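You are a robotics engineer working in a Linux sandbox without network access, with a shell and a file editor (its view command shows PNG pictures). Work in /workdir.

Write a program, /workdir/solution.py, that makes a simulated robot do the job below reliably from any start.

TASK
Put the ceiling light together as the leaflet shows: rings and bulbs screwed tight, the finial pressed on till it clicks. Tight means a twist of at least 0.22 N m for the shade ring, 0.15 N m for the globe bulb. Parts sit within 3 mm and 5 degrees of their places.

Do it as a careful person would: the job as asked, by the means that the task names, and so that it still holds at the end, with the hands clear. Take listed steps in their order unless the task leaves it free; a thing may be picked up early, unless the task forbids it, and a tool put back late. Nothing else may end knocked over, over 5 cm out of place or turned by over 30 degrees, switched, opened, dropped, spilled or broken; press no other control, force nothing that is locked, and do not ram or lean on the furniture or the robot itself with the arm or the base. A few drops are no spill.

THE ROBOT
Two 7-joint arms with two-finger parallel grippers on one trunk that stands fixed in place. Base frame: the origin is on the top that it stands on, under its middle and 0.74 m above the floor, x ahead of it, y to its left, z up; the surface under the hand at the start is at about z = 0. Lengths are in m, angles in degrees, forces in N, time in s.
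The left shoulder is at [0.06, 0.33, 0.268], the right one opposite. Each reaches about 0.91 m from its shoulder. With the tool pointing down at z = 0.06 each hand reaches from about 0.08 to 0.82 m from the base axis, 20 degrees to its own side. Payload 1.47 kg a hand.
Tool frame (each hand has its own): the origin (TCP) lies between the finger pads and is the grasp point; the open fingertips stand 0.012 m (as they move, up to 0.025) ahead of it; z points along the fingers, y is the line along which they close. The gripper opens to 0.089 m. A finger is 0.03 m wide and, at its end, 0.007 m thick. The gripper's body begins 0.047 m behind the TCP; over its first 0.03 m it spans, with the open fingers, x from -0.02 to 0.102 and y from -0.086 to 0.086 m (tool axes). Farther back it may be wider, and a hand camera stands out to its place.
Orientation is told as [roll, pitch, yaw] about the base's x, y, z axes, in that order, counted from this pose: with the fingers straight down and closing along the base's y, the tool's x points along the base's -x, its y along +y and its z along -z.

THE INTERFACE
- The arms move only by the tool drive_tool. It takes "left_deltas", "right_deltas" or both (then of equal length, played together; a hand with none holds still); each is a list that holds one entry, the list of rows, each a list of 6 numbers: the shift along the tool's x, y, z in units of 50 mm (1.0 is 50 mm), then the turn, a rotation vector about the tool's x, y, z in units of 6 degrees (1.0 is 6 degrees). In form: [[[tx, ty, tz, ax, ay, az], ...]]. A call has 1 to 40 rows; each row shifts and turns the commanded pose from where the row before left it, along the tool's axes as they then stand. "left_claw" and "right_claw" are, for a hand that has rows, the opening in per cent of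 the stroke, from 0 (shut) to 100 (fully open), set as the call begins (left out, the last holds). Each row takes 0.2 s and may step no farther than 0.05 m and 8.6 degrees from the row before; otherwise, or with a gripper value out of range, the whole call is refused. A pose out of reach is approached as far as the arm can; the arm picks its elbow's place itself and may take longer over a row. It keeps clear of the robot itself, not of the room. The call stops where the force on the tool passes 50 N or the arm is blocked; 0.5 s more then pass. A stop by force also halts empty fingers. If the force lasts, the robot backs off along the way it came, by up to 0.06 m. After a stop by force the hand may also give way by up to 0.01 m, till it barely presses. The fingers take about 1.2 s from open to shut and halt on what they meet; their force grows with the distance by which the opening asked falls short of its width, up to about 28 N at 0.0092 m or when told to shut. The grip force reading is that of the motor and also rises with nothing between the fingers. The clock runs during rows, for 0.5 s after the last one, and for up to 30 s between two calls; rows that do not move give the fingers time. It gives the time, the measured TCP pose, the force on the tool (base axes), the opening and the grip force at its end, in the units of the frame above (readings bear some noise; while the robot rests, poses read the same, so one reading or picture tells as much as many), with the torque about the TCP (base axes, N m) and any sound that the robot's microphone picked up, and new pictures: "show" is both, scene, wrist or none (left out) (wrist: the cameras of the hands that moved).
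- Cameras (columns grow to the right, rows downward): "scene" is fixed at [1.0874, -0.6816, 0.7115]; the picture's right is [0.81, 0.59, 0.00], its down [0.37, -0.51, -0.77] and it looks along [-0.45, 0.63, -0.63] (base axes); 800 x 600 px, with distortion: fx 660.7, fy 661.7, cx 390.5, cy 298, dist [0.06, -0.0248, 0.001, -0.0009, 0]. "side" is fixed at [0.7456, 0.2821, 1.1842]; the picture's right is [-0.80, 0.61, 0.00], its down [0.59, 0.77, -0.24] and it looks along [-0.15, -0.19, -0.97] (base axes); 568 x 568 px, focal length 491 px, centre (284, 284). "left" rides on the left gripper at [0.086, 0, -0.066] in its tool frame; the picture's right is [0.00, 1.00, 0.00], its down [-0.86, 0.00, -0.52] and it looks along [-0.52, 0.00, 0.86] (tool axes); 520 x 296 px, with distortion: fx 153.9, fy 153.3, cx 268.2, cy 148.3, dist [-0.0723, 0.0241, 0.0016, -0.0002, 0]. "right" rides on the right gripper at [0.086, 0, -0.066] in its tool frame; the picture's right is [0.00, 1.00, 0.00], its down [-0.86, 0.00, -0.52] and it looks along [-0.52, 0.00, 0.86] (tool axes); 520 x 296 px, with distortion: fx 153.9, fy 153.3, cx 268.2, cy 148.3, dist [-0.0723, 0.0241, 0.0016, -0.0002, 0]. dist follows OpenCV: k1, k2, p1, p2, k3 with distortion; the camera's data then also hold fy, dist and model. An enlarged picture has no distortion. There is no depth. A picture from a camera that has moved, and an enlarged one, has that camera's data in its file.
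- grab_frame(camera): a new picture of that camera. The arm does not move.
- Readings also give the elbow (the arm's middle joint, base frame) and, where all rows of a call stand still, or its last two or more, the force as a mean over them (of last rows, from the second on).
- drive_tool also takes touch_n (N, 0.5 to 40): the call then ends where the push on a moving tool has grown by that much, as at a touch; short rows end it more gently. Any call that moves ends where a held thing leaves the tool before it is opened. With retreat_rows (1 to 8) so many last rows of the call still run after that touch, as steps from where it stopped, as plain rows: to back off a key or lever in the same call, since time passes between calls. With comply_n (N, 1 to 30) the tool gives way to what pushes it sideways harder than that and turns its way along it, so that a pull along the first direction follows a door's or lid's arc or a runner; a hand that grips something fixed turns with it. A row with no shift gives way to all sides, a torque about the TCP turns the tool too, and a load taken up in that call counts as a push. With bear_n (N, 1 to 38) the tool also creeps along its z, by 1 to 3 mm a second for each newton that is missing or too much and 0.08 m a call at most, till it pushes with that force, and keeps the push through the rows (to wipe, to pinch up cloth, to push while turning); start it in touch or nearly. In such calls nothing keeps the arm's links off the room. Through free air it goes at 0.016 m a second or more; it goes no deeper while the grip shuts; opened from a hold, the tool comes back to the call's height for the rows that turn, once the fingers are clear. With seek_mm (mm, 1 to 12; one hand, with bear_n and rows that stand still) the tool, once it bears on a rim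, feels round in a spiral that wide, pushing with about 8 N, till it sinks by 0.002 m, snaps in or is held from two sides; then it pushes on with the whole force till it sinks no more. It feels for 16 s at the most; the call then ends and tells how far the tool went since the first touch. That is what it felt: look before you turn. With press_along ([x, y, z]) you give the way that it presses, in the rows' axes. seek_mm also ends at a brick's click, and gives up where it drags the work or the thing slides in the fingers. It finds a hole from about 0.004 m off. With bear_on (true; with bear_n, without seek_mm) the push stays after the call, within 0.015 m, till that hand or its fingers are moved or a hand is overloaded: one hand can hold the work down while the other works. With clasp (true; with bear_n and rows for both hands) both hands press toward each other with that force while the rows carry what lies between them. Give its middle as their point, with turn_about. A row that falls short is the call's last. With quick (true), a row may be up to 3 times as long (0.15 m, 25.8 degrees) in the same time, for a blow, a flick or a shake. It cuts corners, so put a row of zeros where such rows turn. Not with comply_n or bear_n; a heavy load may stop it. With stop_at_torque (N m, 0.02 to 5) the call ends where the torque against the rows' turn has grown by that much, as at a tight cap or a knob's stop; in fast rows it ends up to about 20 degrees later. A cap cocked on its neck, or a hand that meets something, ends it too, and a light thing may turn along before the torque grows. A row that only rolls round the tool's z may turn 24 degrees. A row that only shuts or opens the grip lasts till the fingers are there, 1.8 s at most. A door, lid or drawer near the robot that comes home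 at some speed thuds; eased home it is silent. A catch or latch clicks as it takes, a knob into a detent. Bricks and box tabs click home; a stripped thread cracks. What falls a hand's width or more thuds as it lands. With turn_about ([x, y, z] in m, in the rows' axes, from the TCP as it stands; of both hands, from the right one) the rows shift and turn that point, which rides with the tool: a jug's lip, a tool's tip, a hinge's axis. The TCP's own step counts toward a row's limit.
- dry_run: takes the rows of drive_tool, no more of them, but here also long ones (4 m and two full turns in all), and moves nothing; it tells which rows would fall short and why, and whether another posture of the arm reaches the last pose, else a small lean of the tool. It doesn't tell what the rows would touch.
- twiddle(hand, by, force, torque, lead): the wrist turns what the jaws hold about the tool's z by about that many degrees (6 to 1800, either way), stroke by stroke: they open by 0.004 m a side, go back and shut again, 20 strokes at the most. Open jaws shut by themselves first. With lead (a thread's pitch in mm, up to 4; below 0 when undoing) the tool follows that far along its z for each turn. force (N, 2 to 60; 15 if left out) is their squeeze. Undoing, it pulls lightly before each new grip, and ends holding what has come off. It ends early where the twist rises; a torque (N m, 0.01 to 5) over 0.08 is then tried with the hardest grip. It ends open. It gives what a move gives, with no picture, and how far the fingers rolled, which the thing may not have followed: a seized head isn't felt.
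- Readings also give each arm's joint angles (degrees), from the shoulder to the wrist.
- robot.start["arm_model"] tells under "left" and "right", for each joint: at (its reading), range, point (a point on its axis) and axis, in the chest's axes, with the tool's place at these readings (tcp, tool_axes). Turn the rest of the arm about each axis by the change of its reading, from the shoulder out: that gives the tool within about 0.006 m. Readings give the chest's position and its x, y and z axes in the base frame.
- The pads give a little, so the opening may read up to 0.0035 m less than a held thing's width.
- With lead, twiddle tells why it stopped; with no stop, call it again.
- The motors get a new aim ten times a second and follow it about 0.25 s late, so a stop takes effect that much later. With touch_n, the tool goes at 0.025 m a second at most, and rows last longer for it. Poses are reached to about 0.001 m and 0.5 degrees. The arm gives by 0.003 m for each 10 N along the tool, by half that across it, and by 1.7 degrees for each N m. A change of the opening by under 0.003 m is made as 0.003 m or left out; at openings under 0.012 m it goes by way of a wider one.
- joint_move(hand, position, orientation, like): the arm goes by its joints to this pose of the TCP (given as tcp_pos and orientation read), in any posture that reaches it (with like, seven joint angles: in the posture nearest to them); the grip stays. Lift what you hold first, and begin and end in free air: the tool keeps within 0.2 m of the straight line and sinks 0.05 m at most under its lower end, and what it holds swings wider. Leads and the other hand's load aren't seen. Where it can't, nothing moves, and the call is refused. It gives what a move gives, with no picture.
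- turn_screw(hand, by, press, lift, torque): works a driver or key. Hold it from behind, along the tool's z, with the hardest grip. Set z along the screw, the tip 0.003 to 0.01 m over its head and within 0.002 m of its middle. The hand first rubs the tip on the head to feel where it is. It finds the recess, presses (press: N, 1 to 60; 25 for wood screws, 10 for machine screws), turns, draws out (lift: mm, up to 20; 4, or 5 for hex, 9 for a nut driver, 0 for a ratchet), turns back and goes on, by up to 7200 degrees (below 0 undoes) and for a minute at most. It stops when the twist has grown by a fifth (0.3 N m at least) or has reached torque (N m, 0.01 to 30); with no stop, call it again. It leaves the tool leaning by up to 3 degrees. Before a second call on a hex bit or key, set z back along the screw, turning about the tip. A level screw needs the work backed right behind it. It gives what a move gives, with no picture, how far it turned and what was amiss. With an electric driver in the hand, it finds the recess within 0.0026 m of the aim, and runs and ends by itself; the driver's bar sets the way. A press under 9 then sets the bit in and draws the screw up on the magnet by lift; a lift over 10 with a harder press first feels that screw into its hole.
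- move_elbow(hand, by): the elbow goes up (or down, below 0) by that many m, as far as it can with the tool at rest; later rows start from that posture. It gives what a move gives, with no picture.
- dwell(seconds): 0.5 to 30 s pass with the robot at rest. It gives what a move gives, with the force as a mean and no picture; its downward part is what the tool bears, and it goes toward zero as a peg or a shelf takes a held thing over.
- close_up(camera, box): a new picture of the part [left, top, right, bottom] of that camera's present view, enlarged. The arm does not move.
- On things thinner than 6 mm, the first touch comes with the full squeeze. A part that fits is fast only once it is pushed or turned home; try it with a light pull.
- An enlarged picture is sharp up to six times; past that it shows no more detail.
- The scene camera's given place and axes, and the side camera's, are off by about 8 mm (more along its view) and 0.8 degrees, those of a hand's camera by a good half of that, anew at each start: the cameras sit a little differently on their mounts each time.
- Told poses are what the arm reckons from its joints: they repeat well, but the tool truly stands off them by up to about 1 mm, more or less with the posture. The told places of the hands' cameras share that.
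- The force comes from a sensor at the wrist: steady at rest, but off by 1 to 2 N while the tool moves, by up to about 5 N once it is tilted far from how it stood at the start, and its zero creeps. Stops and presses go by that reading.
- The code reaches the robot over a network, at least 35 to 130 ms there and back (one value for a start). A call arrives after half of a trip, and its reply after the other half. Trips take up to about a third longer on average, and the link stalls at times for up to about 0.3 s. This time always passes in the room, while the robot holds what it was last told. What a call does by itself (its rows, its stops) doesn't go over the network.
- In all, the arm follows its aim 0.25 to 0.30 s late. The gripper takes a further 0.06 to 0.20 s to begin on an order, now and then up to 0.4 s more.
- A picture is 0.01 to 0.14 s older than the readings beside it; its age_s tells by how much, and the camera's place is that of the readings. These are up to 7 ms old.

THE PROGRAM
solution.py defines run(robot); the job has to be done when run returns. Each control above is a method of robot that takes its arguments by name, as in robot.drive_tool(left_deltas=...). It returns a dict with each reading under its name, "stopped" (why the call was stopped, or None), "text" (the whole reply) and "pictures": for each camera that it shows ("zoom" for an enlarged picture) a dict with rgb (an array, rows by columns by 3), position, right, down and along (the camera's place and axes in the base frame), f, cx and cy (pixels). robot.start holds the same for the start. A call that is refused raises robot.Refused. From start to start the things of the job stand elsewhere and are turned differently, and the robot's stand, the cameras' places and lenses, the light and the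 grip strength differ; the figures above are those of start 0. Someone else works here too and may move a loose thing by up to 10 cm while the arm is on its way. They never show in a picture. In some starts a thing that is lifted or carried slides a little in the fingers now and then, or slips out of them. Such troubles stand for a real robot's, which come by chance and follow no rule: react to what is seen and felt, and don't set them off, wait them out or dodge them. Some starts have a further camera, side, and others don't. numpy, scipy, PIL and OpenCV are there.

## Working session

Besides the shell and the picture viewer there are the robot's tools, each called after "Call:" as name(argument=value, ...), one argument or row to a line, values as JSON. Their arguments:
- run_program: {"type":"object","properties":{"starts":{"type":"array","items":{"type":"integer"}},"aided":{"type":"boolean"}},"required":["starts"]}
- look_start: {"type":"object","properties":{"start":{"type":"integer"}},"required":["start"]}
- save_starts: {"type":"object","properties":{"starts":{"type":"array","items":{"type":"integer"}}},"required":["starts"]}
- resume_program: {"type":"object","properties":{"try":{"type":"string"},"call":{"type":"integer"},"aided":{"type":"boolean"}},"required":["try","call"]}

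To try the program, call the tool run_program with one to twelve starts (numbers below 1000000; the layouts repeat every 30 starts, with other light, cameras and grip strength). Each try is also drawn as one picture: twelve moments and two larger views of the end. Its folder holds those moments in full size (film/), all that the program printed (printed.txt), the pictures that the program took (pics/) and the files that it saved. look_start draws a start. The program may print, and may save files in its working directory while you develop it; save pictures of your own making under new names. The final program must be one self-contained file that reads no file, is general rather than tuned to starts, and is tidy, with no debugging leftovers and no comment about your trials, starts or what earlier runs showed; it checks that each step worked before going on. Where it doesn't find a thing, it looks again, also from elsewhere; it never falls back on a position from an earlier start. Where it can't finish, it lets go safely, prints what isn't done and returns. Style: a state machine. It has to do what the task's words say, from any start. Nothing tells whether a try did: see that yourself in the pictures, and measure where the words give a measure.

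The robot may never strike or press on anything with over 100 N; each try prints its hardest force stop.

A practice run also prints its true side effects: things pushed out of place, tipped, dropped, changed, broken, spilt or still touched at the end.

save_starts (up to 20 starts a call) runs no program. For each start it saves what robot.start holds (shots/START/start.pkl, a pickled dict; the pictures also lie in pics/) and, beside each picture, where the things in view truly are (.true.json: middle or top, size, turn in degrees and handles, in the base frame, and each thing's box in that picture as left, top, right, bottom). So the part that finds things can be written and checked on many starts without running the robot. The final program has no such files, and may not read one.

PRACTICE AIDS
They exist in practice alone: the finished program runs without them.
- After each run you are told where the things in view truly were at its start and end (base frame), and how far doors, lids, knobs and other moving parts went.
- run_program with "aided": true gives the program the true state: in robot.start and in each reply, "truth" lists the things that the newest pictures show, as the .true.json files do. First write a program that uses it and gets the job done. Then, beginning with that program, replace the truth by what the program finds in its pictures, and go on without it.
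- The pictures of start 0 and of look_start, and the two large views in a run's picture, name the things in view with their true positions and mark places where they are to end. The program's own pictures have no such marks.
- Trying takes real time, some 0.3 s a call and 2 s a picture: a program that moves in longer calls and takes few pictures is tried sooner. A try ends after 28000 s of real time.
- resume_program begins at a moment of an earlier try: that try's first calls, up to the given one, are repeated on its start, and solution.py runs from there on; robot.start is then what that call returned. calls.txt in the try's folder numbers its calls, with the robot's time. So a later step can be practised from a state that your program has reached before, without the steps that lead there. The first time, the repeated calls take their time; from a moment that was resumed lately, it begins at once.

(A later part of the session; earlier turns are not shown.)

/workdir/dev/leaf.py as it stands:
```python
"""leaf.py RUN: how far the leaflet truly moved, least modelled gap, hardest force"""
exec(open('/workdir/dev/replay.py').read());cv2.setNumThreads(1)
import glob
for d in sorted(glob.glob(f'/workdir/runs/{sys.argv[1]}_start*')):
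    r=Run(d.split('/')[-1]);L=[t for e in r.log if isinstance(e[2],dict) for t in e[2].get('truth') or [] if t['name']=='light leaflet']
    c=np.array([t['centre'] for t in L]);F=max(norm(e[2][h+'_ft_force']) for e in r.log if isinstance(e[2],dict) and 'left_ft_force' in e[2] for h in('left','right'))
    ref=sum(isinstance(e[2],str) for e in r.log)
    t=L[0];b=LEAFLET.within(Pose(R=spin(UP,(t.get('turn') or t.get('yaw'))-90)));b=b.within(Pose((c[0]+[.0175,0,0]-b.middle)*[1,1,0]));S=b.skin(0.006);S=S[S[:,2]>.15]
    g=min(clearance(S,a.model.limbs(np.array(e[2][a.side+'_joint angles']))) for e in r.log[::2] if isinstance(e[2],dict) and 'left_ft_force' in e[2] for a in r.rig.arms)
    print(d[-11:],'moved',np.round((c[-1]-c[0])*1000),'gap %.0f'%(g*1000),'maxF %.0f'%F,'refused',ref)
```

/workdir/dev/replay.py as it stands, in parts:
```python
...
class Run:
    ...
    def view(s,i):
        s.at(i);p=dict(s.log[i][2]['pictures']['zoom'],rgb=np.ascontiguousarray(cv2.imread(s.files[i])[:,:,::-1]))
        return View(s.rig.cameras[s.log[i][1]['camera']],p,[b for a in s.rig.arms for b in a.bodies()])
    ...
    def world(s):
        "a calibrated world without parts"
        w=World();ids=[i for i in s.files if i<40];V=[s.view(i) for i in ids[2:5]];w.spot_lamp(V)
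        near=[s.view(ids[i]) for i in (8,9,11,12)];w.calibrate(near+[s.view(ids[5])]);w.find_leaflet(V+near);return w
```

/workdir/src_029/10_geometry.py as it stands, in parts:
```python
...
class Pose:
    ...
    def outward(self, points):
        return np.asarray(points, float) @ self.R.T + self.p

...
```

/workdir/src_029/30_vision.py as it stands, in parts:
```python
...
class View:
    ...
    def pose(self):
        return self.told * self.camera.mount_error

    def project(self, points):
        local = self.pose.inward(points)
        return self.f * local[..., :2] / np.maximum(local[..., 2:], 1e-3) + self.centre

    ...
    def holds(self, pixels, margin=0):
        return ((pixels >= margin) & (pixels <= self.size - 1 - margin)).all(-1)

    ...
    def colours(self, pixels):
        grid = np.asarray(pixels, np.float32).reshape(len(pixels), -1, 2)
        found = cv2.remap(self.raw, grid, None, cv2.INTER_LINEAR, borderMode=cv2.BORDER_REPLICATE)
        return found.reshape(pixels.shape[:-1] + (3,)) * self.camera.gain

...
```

Call:
run_program(
  starts=[43,44,41,47,49,61,62,63,66,67,69,70],
  aided=true,
)

```text
start 43: the program ran to its end; ended at 1114 s after 606 calls; force stops 0; side effects: none; picture: runs/029_start43/film.png
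truly, at the start (base frame, m): socket sleeve middle [0.714, -0.077, 0.029], turned -11.0 degrees; enamel shade middle [0.658, -0.301, 0.028], turned -143.0 degrees; socket sleeve middle [0.588, -0.085, 0.029], turned 90.0 degrees; enamel shade middle [0.446, -0.32, 0.025], turned -133.0 degrees; socket sleeve middle [0.506, -0.085, 0.029], turned 90.0 degrees; enamel shade middle [0.457, 0.546, 0.028], turned 75.0 degrees; stem tube middle [0.425, -0.085, 0.053], turned 90.0 degrees; shade ring middle [0.595, 0.425, 0.02], turned 90.0 degrees; shade ring middle [0.61, 0.563, 0.02], turned -18.0 degrees; shade ring middle [0.68, 0.425, 0.02], turned 90.0 degrees; globe bulb middle [0.665, 0.335, 0.05], turned 90.0 degrees; globe bulb middle [0.565, 0.335, 0.05], turned 90.0 degrees; globe bulb middle [0.338, 0.317, 0.019], turned -164.0 degrees; finial middle [0.679, 0.555, 0.023], turned -138.0 degrees; light leaflet middle [0.225, 0.065, 0.133], turned 93.0 degrees; lamp canopy middle [0.55, 0.13, 0.068], turned 90.0 degrees
truly, at the end (base frame, m): socket sleeve middle [0.6, 0.21, 0.049], turned 28.0 degrees; enamel shade middle [0.457, 0.134, 0.081], turned -101.0 degrees; socket sleeve middle [0.457, 0.133, 0.049], turned 133.0 degrees; enamel shade middle [0.595, 0.048, 0.081], turned -122.0 degrees; socket sleeve middle [0.594, 0.048, 0.049], turned 129.0 degrees; enamel shade middle [0.6, 0.21, 0.081], turned 177.0 degrees; stem tube middle [0.55, 0.13, 0.073], turned 143.0 degrees; shade ring middle [0.456, 0.134, 0.077], turned 78.0 degrees; shade ring middle [0.594, 0.047, 0.077], turned 91.0 degrees; shade ring middle [0.6, 0.21, 0.077], turned 55.0 degrees; globe bulb middle [0.456, 0.134, 0.109], turned -150.0 degrees; globe bulb middle [0.6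, 0.21, 0.109], turned -84.0 degrees; globe bulb middle [0.594, 0.047, 0.109], turned 84.0 degrees; finial middle [0.55, 0.13, 0.131], turned 140.0 degrees; drop cloth middle [0.222, 0.69, 0.025], its own corners [[0.142, 0.787, 0.007], [0.19, 0.693, 0.001], [0.141, 0.612, 0.04], [0.304, 0.686, 0.003]], 16% lying open; lamp canopy middle [0.55, 0.13, 0.068], turned 88.0 degrees

start 44: the program ran to its end; ended at 1033 s after 599 calls; force stops 0; side effects: none; picture: runs/029_start44/film.png
truly, at the start (base frame, m): socket sleeve middle [0.718, -0.213, 0.029], turned -70.0 degrees; enamel shade middle [0.671, -0.402, 0.028], turned -180.0 degrees; socket sleeve middle [0.627, -0.207, 0.029], turned 44.0 degrees; enamel shade middle [0.399, -0.348, 0.028], turned 73.0 degrees; socket sleeve middle [0.506, -0.185, 0.029], turned 90.0 degrees; enamel shade middle [0.478, 0.415, 0.028], turned 178.0 degrees; stem tube middle [0.425, -0.185, 0.053], turned 90.0 degrees; shade ring middle [0.4, 0.267, 0.02], turned -16.0 degrees; shade ring middle [0.648, 0.504, 0.008], turned -175.0 degrees; shade ring middle [0.674, 0.334, 0.02], turned -136.0 degrees; globe bulb middle [0.619, 0.212, 0.031], turned -172.0 degrees; globe bulb middle [0.565, 0.235, 0.05], turned 90.0 degrees; globe bulb middle [0.509, 0.302, 0.031], turned 47.0 degrees; finial middle [0.68, 0.412, 0.029], turned 90.0 degrees; light leaflet middle [0.231, -0.022, 0.133], turned 85.0 degrees; lamp canopy middle [0.55, 0.03, 0.068], turned 90.0 degrees
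truly, at the end (base frame, m): socket sleeve middle [0.596, -0.053, 0.049], turned -55.0 degrees; enamel shade middle [0.456, 0.031, 0.081], turned -61.0 degrees; socket sleeve middle [0.456, 0.031, 0.049], turned 43.0 degrees; enamel shade middle [0.596, -0.053, 0.081], turned 28.0 degrees; socket sleeve middle [0.599, 0.11, 0.049], turned 148.0 degrees; enamel shade middle [0.599, 0.11, 0.081], turned 161.0 degrees; stem tube middle [0.55, 0.029, 0.073], turned 90.0 degrees; shade ring middle [0.596, -0.053, 0.077], turned 127.0 degrees; shade ring middle [0.456, 0.031, 0.077], turned -8.0 degrees; shade ring middle [0.598, 0.11, 0.077], turned -71.0 degrees; globe bulb middle [0.456, 0.031, 0.109], turned 167.0 degrees; globe bulb middle [0.598, 0.11, 0.109], turned -82.0 degrees; globe bulb middle [0.596, -0.053, 0.109], turned -38.0 degrees; finial middle [0.55, 0.029, 0.131], turned 74.0 degrees; drop cloth middle [0.222, 0.59, 0.025], its own corners [[0.142, 0.687, 0.007], [0.19, 0.593, 0.001], [0.141, 0.512, 0.04], [0.304, 0.586, 0.003]], 16% lying open

start 41: the program ran to its end; ended at 1053 s after 622 calls; force stops 0; side effects: none; picture: runs/029_start41/film.png
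truly, at the start (base frame, m): socket sleeve middle [0.723, 0.076, 0.029], turned 90.0 degrees; enamel shade middle [0.646, -0.369, 0.028], turned -128.0 degrees; socket sleeve middle [0.701, -0.152, 0.029], turned -108.0 degrees; enamel shade middle [0.36, -0.32, 0.023], turned 71.0 degrees; socket sleeve middle [0.506, -0.217, 0.029], turned 62.0 degrees; enamel shade middle [0.407, 0.409, 0.028], turned 76.0 degrees; stem tube middle [0.425, -0.185, 0.053], turned 90.0 degrees; shade ring middle [0.595, 0.325, 0.02], turned 90.0 degrees; shade ring middle [0.646, 0.465, 0.02], turned 27.0 degrees; shade ring middle [0.68, 0.325, 0.02], turned 90.0 degrees; globe bulb middle [0.665, 0.235, 0.05], turned 90.0 degrees; globe bulb middle [0.565, 0.235, 0.05], turned 90.0 degrees; globe bulb middle [0.481, 0.269, 0.031], turned -81.0 degrees; finial middle [0.722, 0.127, 0.023], turned -158.0 degrees; light leaflet middle [0.232, 0.025, 0.133], turned 80.0 degrees; lamp canopy middle [0.55, 0.03, 0.068], turned 90.0 degrees
truly, at the end (base frame, m): socket sleeve middle [0.599, 0.109, 0.049], turned 133.0 degrees; enamel shade middle [0.456, 0.032, 0.081], turned -8.0 degrees; socket sleeve middle [0.595, -0.053, 0.049], turned -110.0 degrees; enamel shade middle [0.594, -0.053, 0.081], turned 9.0 degrees; socket sleeve middle [0.455, 0.032, 0.049], turned 59.0 degrees; enamel shade middle [0.599, 0.109, 0.081], turned 72.0 degrees; stem tube middle [0.549, 0.029, 0.073], turned 72.0 degrees; shade ring middle [0.599, 0.109, 0.077], turned 139.0 degrees; shade ring middle [0.594, -0.054, 0.077], turned 110.0 degrees; shade ring middle [0.456, 0.032, 0.077], turned -102.0 degrees; globe bulb middle [0.456, 0.032, 0.109], turned -172.0 degrees; globe bulb middle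 [0.599, 0.109, 0.109], turned -68.0 degrees; globe bulb middle [0.594, -0.054, 0.109], turned 145.0 degrees; finial middle [0.55, 0.029, 0.131], turned 95.0 degrees; drop cloth middle [0.222, 0.59, 0.025], its own corners [[0.142, 0.687, 0.007], [0.19, 0.593, 0.001], [0.141, 0.512, 0.04], [0.304, 0.586, 0.003]], 16% lying open

start 47: the program ran to its end; ended at 1057 s after 632 calls; force stops 0; side effects: none; picture: runs/029_start47/film.png
truly, at the start (base frame, m): socket sleeve middle [0.709, -0.155, 0.029], turned -175.0 degrees; enamel shade middle [0.582, -0.374, 0.028], turned -171.0 degrees; socket sleeve middle [0.588, -0.185, 0.029], turned 90.0 degrees; enamel shade middle [0.387, -0.309, 0.028], turned -36.0 degrees; socket sleeve middle [0.501, -0.164, 0.029], turned 65.0 degrees; enamel shade middle [0.467, 0.385, 0.028], turned 90.0 degrees; stem tube middle [0.425, -0.185, 0.053], turned 90.0 degrees; shade ring middle [0.595, 0.325, 0.02], turned 90.0 degrees; shade ring middle [0.595, 0.412, 0.02], turned 90.0 degrees; shade ring middle [0.68, 0.325, 0.02], turned 90.0 degrees; globe bulb middle [0.434, 0.259, 0.031], turned -163.0 degrees; globe bulb middle [0.528, 0.257, 0.031], turned -170.0 degrees; globe bulb middle [0.355, 0.28, 0.019], turned 177.0 degrees; finial middle [0.676, 0.467, 0.023], turned 34.0 degrees; light leaflet middle [0.242, 0.111, 0.133], turned 90.0 degrees; lamp canopy middle [0.55, 0.03, 0.068], turned 90.0 degrees
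truly, at the end (base frame, m): socket sleeve middle [0.598, -0.052, 0.049], turned -175.0 degrees; enamel shade middle [0.455, 0.031, 0.081], turned -53.0 degrees; socket sleeve middle [0.457, 0.03, 0.049], turned 120.0 degrees; enamel shade middle [0.597, -0.051, 0.081], turned -97.0 degrees; socket sleeve middle [0.598, 0.111, 0.049], turned 34.0 degrees; enamel shade middle [0.599, 0.11, 0.081], turned 87.0 degrees; stem tube middle [0.55, 0.029, 0.073], turned 75.0 degrees; shade ring middle [0.456, 0.03, 0.077], turned -162.0 degrees; shade ring middle [0.598, 0.111, 0.077], turned 125.0 degrees; shade ring middle [0.597, -0.052, 0.077], turned -116.0 degrees; globe bulb middle [0.456, 0.03, 0.109], turned 113.0 degrees; globe bulb middle [0.598, 0.111, 0.109], turned 129.0 degrees; globe bulb middle [0.597, -0.052, 0.109], turned -69.0 degrees; finial middle [0.55, 0.029, 0.131], turned -127.0 degrees; drop cloth middle [0.222, 0.59, 0.025], its own corners [[0.142, 0.687, 0.007], [0.19, 0.593, 0.001], [0.141, 0.512, 0.04], [0.304, 0.586, 0.003]], 16% lying open

start 49: the program ran to its end; ended at 1098 s after 634 calls; force stops 0; side effects: none; picture: runs/029_start49/film.png
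truly, at the start (base frame, m): socket sleeve middle [0.615, -0.096, 0.029], turned 152.0 degrees; enamel shade middle [0.593, -0.332, 0.028], turned -53.0 degrees; socket sleeve middle [0.54, -0.167, 0.029], turned 89.0 degrees; enamel shade middle [0.42, -0.275, 0.028], turned 90.0 degrees; socket sleeve middle [0.456, -0.135, 0.029], turned 90.0 degrees; enamel shade middle [0.323, 0.407, 0.025], turned 23.0 degrees; stem tube middle [0.375, -0.135, 0.053], turned 90.0 degrees; shade ring middle [0.467, 0.296, 0.02], turned -171.0 degrees; shade ring middle [0.567, 0.552, 0.008], turned -14.0 degrees; shade ring middle [0.544, 0.364, 0.02], turned -168.0 degrees; globe bulb middle [0.611, 0.35, 0.031], turned 154.0 degrees; globe bulb middle [0.565, 0.283, 0.031], turned -15.0 degrees; globe bulb middle [0.329, 0.272, 0.028], turned 166.0 degrees; finial middle [0.673, 0.434, 0.023], turned 45.0 degrees; light leaflet middle [0.177, 0.007, 0.133], turned 90.0 degrees; lamp canopy middle [0.5, 0.08, 0.068], turned 90.0 degrees
truly, at the end (base frame, m): socket sleeve middle [0.408, 0.081, 0.049], turned -165.0 degrees; enamel shade middle [0.408, 0.082, 0.081], turned -10.0 degrees; socket sleeve middle [0.547, -0.003, 0.049], turned 87.0 degrees; enamel shade middle [0.547, -0.004, 0.081], turned 12.0 degrees; socket sleeve middle [0.55, 0.159, 0.049], turned 88.0 degrees; enamel shade middle [0.551, 0.159, 0.081], turned 95.0 degrees; stem tube middle [0.502, 0.078, 0.073], turned 90.0 degrees; shade ring middle [0.55, 0.159, 0.077], turned -58.0 degrees; shade ring middle [0.407, 0.081, 0.077], turned 141.0 degrees; shade ring middle [0.546, -0.004, 0.077], turned -89.0 degrees; globe bulb middle [0.407, 0.081, 0.109], turned -115.0 degrees; globe bulb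 middle [0.55, 0.159, 0.109], turned -165.0 degrees; globe bulb middle [0.546, -0.004, 0.109], turned 95.0 degrees; finial middle [0.501, 0.079, 0.131], turned -126.0 degrees

start 61: the program ran to its end; ended at 1002 s after 609 calls; force stops 0; side effects: none; picture: runs/029_start61/film.png
truly, at the start (base frame, m): socket sleeve middle [0.692, -0.229, 0.029], turned -52.0 degrees; enamel shade middle [0.666, -0.468, 0.026], turned 72.0 degrees; socket sleeve middle [0.588, -0.235, 0.029], turned 90.0 degrees; enamel shade middle [0.423, -0.39, 0.028], turned -171.0 degrees; socket sleeve middle [0.505, -0.26, 0.029], turned 94.0 degrees; enamel shade middle [0.467, 0.335, 0.028], turned 90.0 degrees; stem tube middle [0.425, -0.235, 0.053], turned 90.0 degrees; shade ring middle [0.577, 0.263, 0.02], turned 175.0 degrees; shade ring middle [0.652, 0.433, 0.016], turned 29.0 degrees; shade ring middle [0.68, 0.275, 0.02], turned 90.0 degrees; globe bulb middle [0.665, 0.185, 0.05], turned 90.0 degrees; globe bulb middle [0.565, 0.185, 0.05], turned 90.0 degrees; globe bulb middle [0.465, 0.185, 0.05], turned 90.0 degrees; finial middle [0.68, 0.362, 0.029], turned 90.0 degrees; lamp canopy middle [0.55, -0.02, 0.068], turned 90.0 degrees; light leaflet middle [0.226, -0.033, 0.133], turned 90.0 degrees
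truly, at the end (base frame, m): socket sleeve middle [0.601, 0.059, 0.049], turned -45.0 degrees; enamel shade middle [0.456, -0.016, 0.081], turned -176.0 degrees; socket sleeve middle [0.592, -0.103, 0.049], turned 102.0 degrees; enamel shade middle [0.591, -0.104, 0.081], turned 167.0 degrees; socket sleeve middle [0.456, -0.015, 0.049], turned 90.0 degrees; enamel shade middle [0.6, 0.058, 0.081], turned 86.0 degrees; stem tube middle [0.55, -0.02, 0.073], turned 55.0 degrees; shade ring middle [0.592, -0.104, 0.077], turned -30.0 degrees; shade ring middle [0.601, 0.058, 0.077], turned 32.0 degrees; shade ring middle [0.455, -0.015, 0.077], turned -58.0 degrees; globe bulb middle [0.455, -0.015, 0.109], turned -174.0 degrees; globe bulb middle [0.601, 0.058, 0.109], turned 157.0 degrees; globe bulb middle [0.592, -0.104, 0.109], turned -39.0 degrees; finial middle [0.549, -0.02, 0.131], turned 56.0 degrees; drop cloth middle [0.222, 0.54, 0.025], its own corners [[0.142, 0.637, 0.007], [0.19, 0.543, 0.001], [0.141, 0.462, 0.04], [0.304, 0.536, 0.003]], 16% lying open

start 62: the program ran to its end; ended at 1025 s after 608 calls; force stops 0; side effects: none; picture: runs/029_start62/film.png
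truly, at the start (base frame, m): socket sleeve middle [0.711, -0.167, 0.029], turned 141.0 degrees; enamel shade middle [0.637, -0.291, 0.028], turned 90.0 degrees; socket sleeve middle [0.588, -0.185, 0.029], turned 90.0 degrees; enamel shade middle [0.421, -0.382, 0.028], turned -171.0 degrees; socket sleeve middle [0.506, -0.185, 0.029], turned 90.0 degrees; enamel shade middle [0.432, 0.415, 0.028], turned -115.0 degrees; stem tube middle [0.425, -0.185, 0.053], turned 90.0 degrees; shade ring middle [0.595, 0.325, 0.02], turned 90.0 degrees; shade ring middle [0.567, 0.41, 0.02], turned 173.0 degrees; shade ring middle [0.519, 0.224, 0.02], turned -145.0 degrees; globe bulb middle [0.665, 0.235, 0.05], turned 90.0 degrees; globe bulb middle [0.424, 0.293, 0.031], turned 127.0 degrees; globe bulb middle [0.437, 0.209, 0.031], turned -79.0 degrees; finial middle [0.724, 0.41, 0.023], turned 48.0 degrees; lamp canopy middle [0.55, 0.03, 0.068], turned 90.0 degrees; lamp work board middle [0.555, 0.03, 0.015], turned 90.0 degrees
truly, at the end (base frame, m): socket sleeve middle [0.599, 0.109, 0.049], turned 153.0 degrees; enamel shade middle [0.456, 0.032, 0.081], turned -152.0 degrees; socket sleeve middle [0.456, 0.033, 0.049], turned 103.0 degrees; enamel shade middle [0.594, -0.054, 0.081], turned 5.0 degrees; socket sleeve middle [0.593, -0.053, 0.049], turned 118.0 degrees; enamel shade middle [0.599, 0.109, 0.081], turned -124.0 degrees; stem tube middle [0.55, 0.03, 0.073], turned 81.0 degrees; shade ring middle [0.599, 0.109, 0.077], turned 139.0 degrees; shade ring middle [0.593, -0.054, 0.077], turned -35.0 degrees; shade ring middle [0.455, 0.033, 0.077], turned -38.0 degrees; globe bulb middle [0.455, 0.033, 0.109], turned -83.0 degrees; globe bulb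 middle [0.599, 0.109, 0.109], turned 95.0 degrees; globe bulb middle [0.593, -0.054, 0.109], turned 95.0 degrees; finial middle [0.549, 0.029, 0.131], turned 116.0 degrees; drop cloth middle [0.222, 0.59, 0.025], its own corners [[0.142, 0.687, 0.007], [0.19, 0.593, 0.001], [0.141, 0.512, 0.04], [0.304, 0.586, 0.003]], 16% lying open

start 63: the program ran to its end; ended at 1012 s after 610 calls; force stops 0; side effects: none; picture: runs/029_start63/film.png
truly, at the start (base frame, m): socket sleeve middle [0.719, -0.198, 0.029], turned 7.0 degrees; enamel shade middle [0.649, -0.38, 0.028], turned 30.0 degrees; socket sleeve middle [0.601, -0.197, 0.029], turned -93.0 degrees; enamel shade middle [0.44, -0.296, 0.028], turned -91.0 degrees; socket sleeve middle [0.506, -0.185, 0.029], turned 90.0 degrees; enamel shade middle [0.412, 0.436, 0.028], turned 169.0 degrees; stem tube middle [0.425, -0.185, 0.053], turned 90.0 degrees; shade ring middle [0.595, 0.325, 0.02], turned 90.0 degrees; shade ring middle [0.606, 0.507, 0.008], turned 90.0 degrees; shade ring middle [0.68, 0.325, 0.02], turned 90.0 degrees; globe bulb middle [0.665, 0.235, 0.05], turned 90.0 degrees; globe bulb middle [0.605, 0.255, 0.031], turned -3.0 degrees; globe bulb middle [0.413, 0.29, 0.031], turned 157.0 degrees; finial middle [0.686, 0.449, 0.023], turned -43.0 degrees; light leaflet middle [0.202, -0.059, 0.133], turned 95.0 degrees; lamp canopy middle [0.55, 0.03, 0.068], turned 90.0 degrees
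truly, at the end (base frame, m): socket sleeve middle [0.455, 0.03, 0.049], turned 61.0 degrees; enamel shade middle [0.456, 0.032, 0.081], turned 147.0 degrees; socket sleeve middle [0.596, -0.052, 0.049], turned -65.0 degrees; enamel shade middle [0.595, -0.053, 0.081], turned -142.0 degrees; socket sleeve middle [0.598, 0.11, 0.049], turned 74.0 degrees; enamel shade middle [0.599, 0.11, 0.081], turned 163.0 degrees; stem tube middle [0.549, 0.029, 0.073], turned 92.0 degrees; shade ring middle [0.595, -0.053, 0.077], turned -115.0 degrees; shade ring middle [0.598, 0.11, 0.077], turned 94.0 degrees; shade ring middle [0.455, 0.031, 0.077], turned -114.0 degrees; globe bulb middle [0.455, 0.031, 0.109], turned -61.0 degrees; globe bulb middle [0.598, 0.11, 0.109], turned 68.0 degrees; globe bulb middle [0.595, -0.053, 0.109], turned -114.0 degrees; finial middle [0.549, 0.029, 0.131], turned 63.0 degrees; drop cloth middle [0.222, 0.59, 0.025], its own corners [[0.142, 0.687, 0.007], [0.19, 0.593, 0.001], [0.141, 0.512, 0.04], [0.304, 0.586, 0.003]], 16% lying open

start 66: the program ran to its end; ended at 1126 s after 685 calls; force stops 0; side effects: none; picture: runs/029_start66/film.png
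truly, at the start (base frame, m): socket sleeve middle [0.724, -0.083, 0.029], turned -160.0 degrees; enamel shade middle [0.674, -0.398, 0.028], turned -53.0 degrees; socket sleeve middle [0.599, -0.243, 0.029], turned 176.0 degrees; enamel shade middle [0.41, -0.331, 0.028], turned 159.0 degrees; socket sleeve middle [0.682, -0.238, 0.029], turned -129.0 degrees; enamel shade middle [0.418, 0.376, 0.028], turned -143.0 degrees; stem tube middle [0.425, -0.185, 0.053], turned 90.0 degrees; shade ring middle [0.595, 0.325, 0.02], turned 90.0 degrees; shade ring middle [0.589, 0.468, 0.02], turned 156.0 degrees; shade ring middle [0.68, 0.325, 0.02], turned 90.0 degrees; globe bulb middle [0.665, 0.235, 0.05], turned 90.0 degrees; globe bulb middle [0.565, 0.235, 0.05], turned 90.0 degrees; globe bulb middle [0.423, 0.236, 0.031], turned -1.0 degrees; finial middle [0.719, 0.399, 0.023], turned -51.0 degrees; lamp canopy middle [0.55, 0.03, 0.068], turned 90.0 degrees; light leaflet middle [0.204, 0.045, 0.133], turned 99.0 degrees
truly, at the end (base frame, m): socket sleeve middle [0.601, 0.111, 0.049], turned -118.0 degrees; enamel shade middle [0.457, 0.033, 0.081], turned 63.0 degrees; socket sleeve middle [0.595, -0.051, 0.049], turned -156.0 degrees; enamel shade middle [0.595, -0.051, 0.081], turned 111.0 degrees; socket sleeve middle [0.457, 0.033, 0.049], turned -102.0 degrees; enamel shade middle [0.601, 0.111, 0.081], turned 94.0 degrees; stem tube middle [0.551, 0.031, 0.073], turned 47.0 degrees; shade ring middle [0.6, 0.111, 0.077], turned -115.0 degrees; shade ring middle [0.596, -0.052, 0.077], turned 57.0 degrees; shade ring middle [0.457, 0.033, 0.077], turned -27.0 degrees; globe bulb middle [0.457, 0.033, 0.109], turned -112.0 degrees; globe bulb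 middle [0.6, 0.111, 0.109], turned 113.0 degrees; globe bulb middle [0.596, -0.052, 0.109], turned 82.0 degrees; finial middle [0.551, 0.031, 0.131], turned -130.0 degrees; drop cloth middle [0.222, 0.59, 0.025], its own corners [[0.142, 0.687, 0.007], [0.19, 0.593, 0.001], [0.141, 0.512, 0.04], [0.304, 0.586, 0.003]], 16% lying open

start 67: the program ran to its end; ended at 984 s after 599 calls; force stops 0; side effects: none; picture: runs/029_start67/film.png
truly, at the start (base frame, m): socket sleeve middle [0.682, -0.159, 0.029], turned 123.0 degrees; enamel shade middle [0.578, -0.408, 0.028], turned -105.0 degrees; socket sleeve middle [0.589, -0.169, 0.029], turned 128.0 degrees; enamel shade middle [0.386, -0.313, 0.028], turned 75.0 degrees; socket sleeve middle [0.506, -0.185, 0.029], turned 90.0 degrees; enamel shade middle [0.428, 0.38, 0.028], turned -152.0 degrees; stem tube middle [0.425, -0.185, 0.053], turned 90.0 degrees; shade ring middle [0.582, 0.329, 0.02], turned 106.0 degrees; shade ring middle [0.653, 0.445, 0.02], turned 97.0 degrees; shade ring middle [0.683, 0.314, 0.02], turned 3.0 degrees; globe bulb middle [0.665, 0.235, 0.05], turned 90.0 degrees; globe bulb middle [0.587, 0.266, 0.031], turned 113.0 degrees; globe bulb middle [0.426, 0.238, 0.031], turned -2.0 degrees; finial middle [0.713, 0.423, 0.023], turned -81.0 degrees; lamp canopy middle [0.55, 0.03, 0.068], turned 90.0 degrees; light leaflet middle [0.214, 0.01, 0.133], turned 84.0 degrees
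truly, at the end (base frame, m): socket sleeve middle [0.601, 0.109, 0.049], turned 165.0 degrees; enamel shade middle [0.458, 0.033, 0.081], turned -109.0 degrees; socket sleeve middle [0.595, -0.053, 0.049], turned 126.0 degrees; enamel shade middle [0.595, -0.053, 0.081], turned 13.0 degrees; socket sleeve middle [0.458, 0.033, 0.049], turned 132.0 degrees; enamel shade middle [0.602, 0.109, 0.081], turned -156.0 degrees; stem tube middle [0.551, 0.029, 0.073], turned 144.0 degrees; shade ring middle [0.601, 0.109, 0.077], turned -35.0 degrees; shade ring middle [0.595, -0.054, 0.077], turned -110.0 degrees; shade ring middle [0.457, 0.033, 0.077], turned 8.0 degrees; globe bulb middle [0.457, 0.033, 0.109], turned -99.0 degrees; globe bulb middle [0.601, 0.109, 0.109], turned 108.0 degrees; globe bulb middle [0.595, -0.054, 0.109], turned 35.0 degrees; finial middle [0.551, 0.029, 0.131], turned 90.0 degrees; drop cloth middle [0.222, 0.59, 0.025], its own corners [[0.142, 0.687, 0.007], [0.19, 0.593, 0.001], [0.141, 0.512, 0.04], [0.304, 0.586, 0.003]], 16% lying open

start 69: the program ran to its end; ended at 1001 s after 624 calls; force stops 0; side effects: none; picture: runs/029_start69/film.png
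truly, at the start (base frame, m): socket sleeve middle [0.671, -0.195, 0.029], turned -111.0 degrees; enamel shade middle [0.629, -0.414, 0.028], turned 1.0 degrees; socket sleeve middle [0.592, -0.268, 0.029], turned -82.0 degrees; enamel shade middle [0.454, -0.474, 0.025], turned -87.0 degrees; socket sleeve middle [0.506, -0.235, 0.029], turned 90.0 degrees; enamel shade middle [0.428, 0.383, 0.028], turned -159.0 degrees; stem tube middle [0.425, -0.235, 0.053], turned 90.0 degrees; shade ring middle [0.595, 0.275, 0.02], turned 90.0 degrees; shade ring middle [0.594, 0.447, 0.014], turned -30.0 degrees; shade ring middle [0.68, 0.275, 0.02], turned 90.0 degrees; globe bulb middle [0.629, 0.215, 0.031], turned 117.0 degrees; globe bulb middle [0.364, 0.234, 0.019], turned 159.0 degrees; globe bulb middle [0.489, 0.218, 0.031], turned -125.0 degrees; finial middle [0.683, 0.334, 0.023], turned 42.0 degrees; lamp canopy middle [0.55, -0.02, 0.068], turned 90.0 degrees; lamp work board middle [0.555, -0.02, 0.015], turned 90.0 degrees
truly, at the end (base frame, m): socket sleeve middle [0.595, -0.103, 0.049], turned -128.0 degrees; enamel shade middle [0.595, -0.104, 0.081], turned 44.0 degrees; socket sleeve middle [0.598, 0.059, 0.049], turned -69.0 degrees; enamel shade middle [0.456, -0.02, 0.081], turned -15.0 degrees; socket sleeve middle [0.456, -0.019, 0.049], turned 118.0 degrees; enamel shade middle [0.599, 0.059, 0.081], turned -52.0 degrees; stem tube middle [0.55, -0.022, 0.073], turned 54.0 degrees; shade ring middle [0.599, 0.059, 0.077], turned 94.0 degrees; shade ring middle [0.596, -0.103, 0.077], turned 126.0 degrees; shade ring middle [0.456, -0.02, 0.077], turned -55.0 degrees; globe bulb middle [0.456, -0.02, 0.109], turned 94.0 degrees; globe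 bulb middle [0.599, 0.059, 0.109], turned 116.0 degrees; globe bulb middle [0.596, -0.103, 0.109], turned 110.0 degrees; finial middle [0.55, -0.021, 0.131], turned 97.0 degrees; drop cloth middle [0.222, 0.54, 0.025], its own corners [[0.142, 0.637, 0.007], [0.19, 0.543, 0.001], [0.141, 0.462, 0.04], [0.304, 0.536, 0.003]], 16% lying open

start 70: the program ran to its end; ended at 1005 s after 601 calls; force stops 0; side effects: none; picture: runs/029_start70/film.png
truly, at the start (base frame, m): socket sleeve middle [0.701, -0.198, 0.029], turned 164.0 degrees; enamel shade middle [0.643, -0.401, 0.028], turned 169.0 degrees; socket sleeve middle [0.617, -0.167, 0.029], turned -112.0 degrees; enamel shade middle [0.427, -0.387, 0.028], turned 68.0 degrees; socket sleeve middle [0.542, -0.166, 0.029], turned 88.0 degrees; enamel shade middle [0.447, 0.393, 0.028], turned 87.0 degrees; stem tube middle [0.425, -0.185, 0.053], turned 90.0 degrees; shade ring middle [0.595, 0.325, 0.02], turned 90.0 degrees; shade ring middle [0.583, 0.482, 0.016], turned 149.0 degrees; shade ring middle [0.68, 0.325, 0.02], turned 90.0 degrees; globe bulb middle [0.665, 0.235, 0.05], turned 90.0 degrees; globe bulb middle [0.53, 0.245, 0.031], turned -3.0 degrees; globe bulb middle [0.36, 0.217, 0.027], turned 175.0 degrees; finial middle [0.714, 0.448, 0.023], turned -8.0 degrees; drop cloth middle [0.222, 0.59, 0.025], its own corners [[0.142, 0.687, 0.007], [0.19, 0.593, 0.001], [0.141, 0.512, 0.04], [0.304, 0.586, 0.003]], 16% lying open; light leaflet middle [0.233, 0.043, 0.133], turned 90.0 degrees
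truly, at the end (base frame, m): socket sleeve middle [0.457, 0.03, 0.049], turned 178.0 degrees; enamel shade middle [0.458, 0.03, 0.081], turned -73.0 degrees; socket sleeve middle [0.599, 0.109, 0.049], turned -38.0 degrees; enamel shade middle [0.597, -0.053, 0.081], turned 3.0 degrees; socket sleeve middle [0.598, -0.053, 0.049], turned 72.0 degrees; enamel shade middle [0.599, 0.109, 0.081], turned 84.0 degrees; stem tube middle [0.552, 0.029, 0.073], turned 53.0 degrees; shade ring middle [0.599, 0.11, 0.077], turned 153.0 degrees; shade ring middle [0.457, 0.03, 0.077], turned -73.0 degrees; shade ring middle [0.597, -0.053, 0.077], turned -116.0 degrees; globe bulb middle [0.457, 0.03, 0.109], turned -97.0 degrees; globe bulb middle [0.599, 0.11, 0.109], turned 79.0 degrees; globe bulb middle [0.597, -0.053, 0.109], turned 110.0 degrees; finial middle [0.551, 0.029, 0.131], turned 48.0 degrees; drop cloth middle [0.222, 0.59, 0.025], its own corners [[0.142, 0.687, 0.007], [0.19, 0.593, 0.001], [0.141, 0.512, 0.04], [0.304, 0.586, 0.003]], 16% lying open
```

```bash
cd /workdir; python dev/leaf.py 029; for d in runs/029_*; do echo $d $(grep -c Fitted $d/printed.txt) $(grep -o "to 0\.[0-9]*\|clicked" $d/printed.txt | sed 's/to //') $(grep "light is\|Not fit" $d/printed.txt); done; python dev/show.py 029 | cut -c1-330 | grep "=====\|!#\|survey\|leant\|search\|found\|set_aside"; cat runs/029_*/printed.txt | grep -o "heard: [a-z ]*" | sort | uniq -c
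```

```text
029_start41 moved [0. 0. 0.] gap 25 maxF 26 refused 0
029_start43 moved [0. 0. 0.] gap 6 maxF 19 refused 0
029_start44 moved [0. 0. 0.] gap 17 maxF 21 refused 0
029_start47 moved [0. 0. 0.] gap 21 maxF 15 refused 0
029_start49 moved [0. 0. 0.] gap 0 maxF 20 refused 1
029_start61 moved [0. 0. 0.] gap 25 maxF 25 refused 0
029_start62 moved [0. 0. 0.] gap 14 maxF 19 refused 0
029_start63 moved [0. 0. 0.] gap 11 maxF 21 refused 0
029_start66 moved [0. 0. 0.] gap 0 maxF 27 refused 4
029_start67 moved [0. 0. 0.] gap 19 maxF 13 refused 0
029_start69 moved [0. 0. 0.] gap 10 maxF 25 refused 0
029_start70 moved [0. 0. 0.] gap 4 maxF 27 refused 0
runs/029_start41 14 clicked 0.45 0.41 0.46 0.24 0.23 0.24 The light is put together.
runs/029_start43 14 clicked 0.47 0.51 0.45 0.24 0.24 0.24 The light is put together.
runs/029_start44 14 clicked 0.44 0.43 0.44 0.24 0.23 0.24 The light is put together.
runs/029_start47 14 clicked 0.48 0.42 0.42 0.23 0.24 0.24 The light is put together.
runs/029_start49 14 clicked 0.43 0.41 0.45 0.23 0.24 0.24 The light is put together.
runs/029_start61 14 clicked 0.40 0.46 0.42 0.24 0.23 0.23 The light is put together.
runs/029_start62 14 clicked 0.49 0.57 0.54 0.23 0.24 0.23 The light is put together.
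runs/029_start63 14 clicked 0.45 0.42 0.46 0.24 0.24 0.23 The light is put together.
runs/029_start66 14 clicked 0.45 0.43 0.46 0.24 0.24 0.24 The light is put together.
runs/029_start67 14 clicked 0.42 0.44 0.44 0.24 0.23 0.23 The light is put together.
runs/029_start69 14 clicked 0.41 0.52 0.44 0.23 0.24 0.24 The light is put together.
runs/029_start70 14 clicked 0.40 0.47 0.45 0.23 0.23 0.24 The light is put together.
===== 029_start41 twists 0.64 0.9 0.65 0.27 0.26 0.27
#132 finial l 723,128,23 t93 l0 f1.0/.81 fNone/.05! !#132 approach the finial doesn't lie as it did found!finial 641,136,23 e2.0
#150 finial l 641,136,23 t82 l0 f1.8/.64 f1.9/.65 found!finial 529,397,23 e1.9
===== 029_start43 twists 0.75 0.77 0.75 0.25 0.24 0.27
#81 sleeve r 715,-77,29 t0 l20 f0.6/.87 f0.6/.76 L0.2/.76 L0.1/.81 seek![0.0005, -0.0015, -0.0016 seek![-0.0016, 0.0007, -0.0006 !#99 insert the socket sleeve doesn't go onto its post found!sleeve 596,211,48 e0.5
===== 029_start44 twists 0.65 0.61 0.56 0.29 0.29 0.3
===== 029_start47 twists 0.69 0.81 0.8 0.26 0.27 0.26
#545 bulb l 355,278,19 t78 l0 f1.8/.79 f1.7/.73 found!e bulb 455,390,31 e1.6
===== 029_start49 twists 0.63 0.45 0.59 0.26 0.28 0.27
#492 bulb l 612,349,31 t78 l0 f1.9/.92 f1.9/.94 L1.2/.72 !#504 joint_move it found no way there; nothing moved L1.1/.66 ins-8.2 l79 chk0.4,-0.3 t0.0/.93 n12
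===== 029_start61 twists 0.63 0.87 0.67 0.27 0.27 0.29
#81 sleeve r 691,-230,29 t0 l0 f1.1/.84 f1.5/.83 thud! !#89 grasp stopped in row 9 (right hand): the held thing left the tool; the commanded pose is now the measu found!sleeve 692,-230,29 e1.4
===== 029_start62 twists 0.7 0.88 0.95 0.26 0.26 0.25
#173 shade l 431,414,27 t0 l15 f0.7/.61 f0.9/.39! !#183stopped in row 7 (left hand): the held thing left the tool; the commanded pose is now the measured one'] !#181 grasp stopped in row 7 (left hand): the held thing left the tool; the commanded pose is now the measur found! shade 444,444,27 e1.7
===== 029_start63 twists 0.62 0.64 0.56 0.27 0.27 0.24
 survey !found stem tube at [ 421.9 -185.4   53. ] err [-3.1 -0.4 -0. ] tilt 0.0/0 sup 0.58 leaflet 1 missing [0, 0, 0, 0, 0, 0]
===== 029_start66 twists 0.62 0.72 0.63 0.26 0.25 0.25
#129 finial l 721,399,23 t93 l0 f1.3/.73 f1.1/.80 L1.2/.70 !#141 joint_move it found no way there; nothing moved L0.6/.47! seek![0.002, 0.0005, -0.0006]' ins-1.1 l96 chk0.4,2.4 t0.0/.45 n4 press snap chk0.1,-0.5 t0.0/.58 n5
#234 shade l 418,378,27 t0 l15 f0.6/.69 fNone/.01! !#234 approach the enamel shade doesn't lie as it did search! found! shade 477,343,27 e1.1
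#367 ring l 681,325,20 t0 l0 f0.7/.62 f0.7/.65 L1.1/.75 !#379 joint_move it found no way there; nothing moved L0.5/.46! ins0.1 l0 TT19:0.72 chk0.2,0.0 t0.0/.55 n10
===== 029_start67 twists 0.44 0.58 0.97 0.25 0.23 0.25
===== 029_start69 twists 0.57 0.74 0.56 0.21 0.26 0.25
===== 029_start70 twists 0.47 0.82 0.71 0.22 0.23 0.27
     12 heard: snap
      1 heard: thud
```

View /workdir/runs/029_start66/film.png

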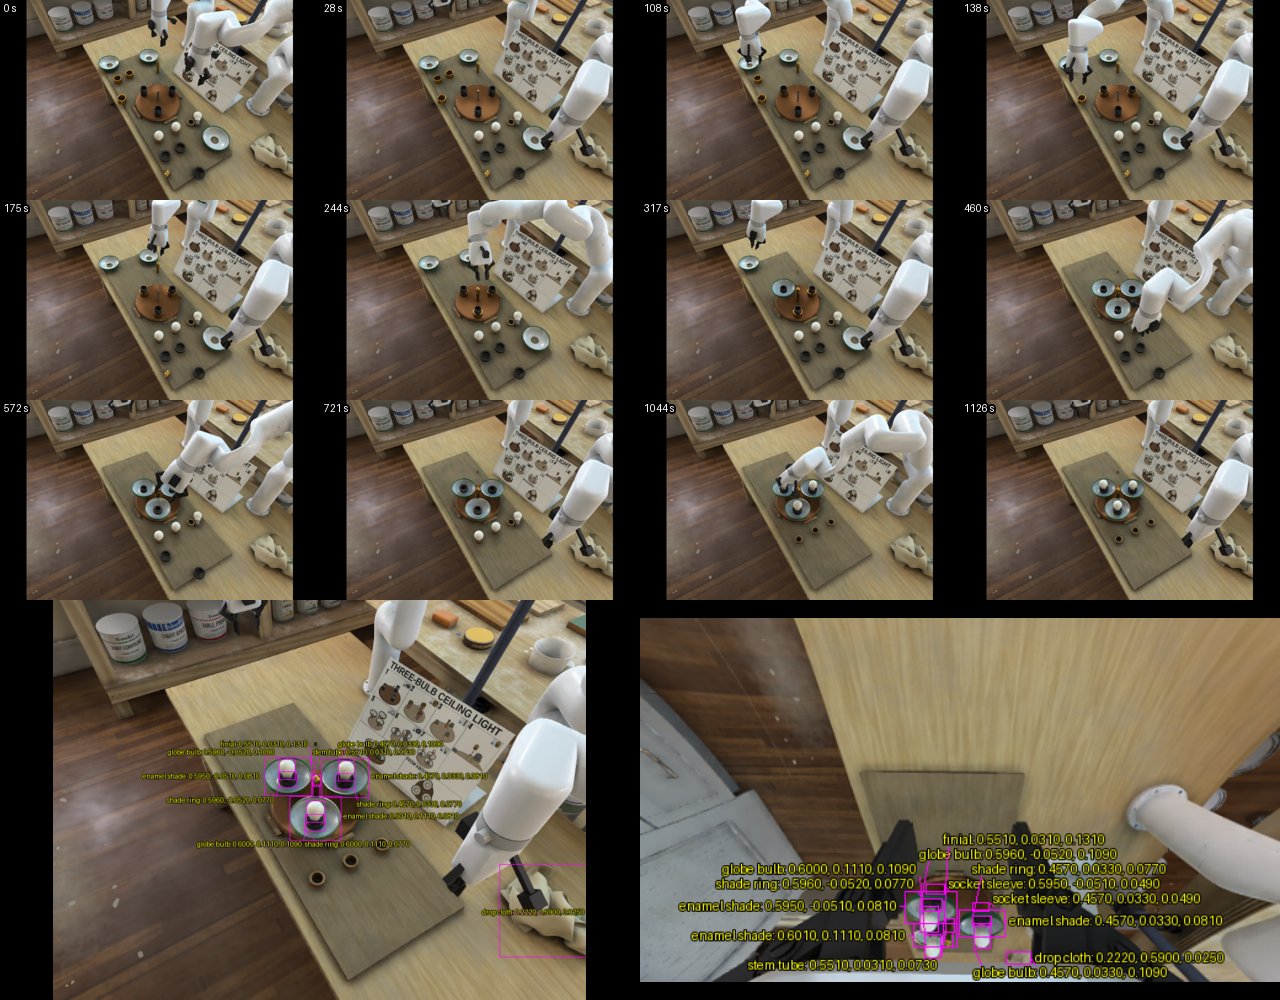

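```bash
cd /workdir; cat > tmp/lf.py <<'E'
exec(open('/workdir/dev/replay.py').read())
ims=[]
for name in ('029_start41','029_start49','029_start63','029_start70'):
    r=Run(name);w=r.world();ids=[i for i in r.files if i<40];L=w.leaflet[0]
    ys,zs=np.meshgrid(np.linspace(-.21,.21,630),np.linspace(.3,0,450));P=L.pose.outward(np.stack([0*ys+.003,ys,zs],-1))
    im=None
    for k in (2,6,5):
        v=r.view(ids[k]);px=v.project(P);c=v.colours(px);m=v.holds(px)[...,None]
        im=c if im is None else np.where(m,c,im)
    ims.append(np.clip(im,0,255).astype(np.uint8)[:,:,::-1])
cv2.imwrite('tmp/lf.png',np.vstack([np.hstack(ims[:2]),np.hstack(ims[2:])]))
E
OMP_NUM_THREADS=1 python tmp/lf.py
```

```text
(no output)
```

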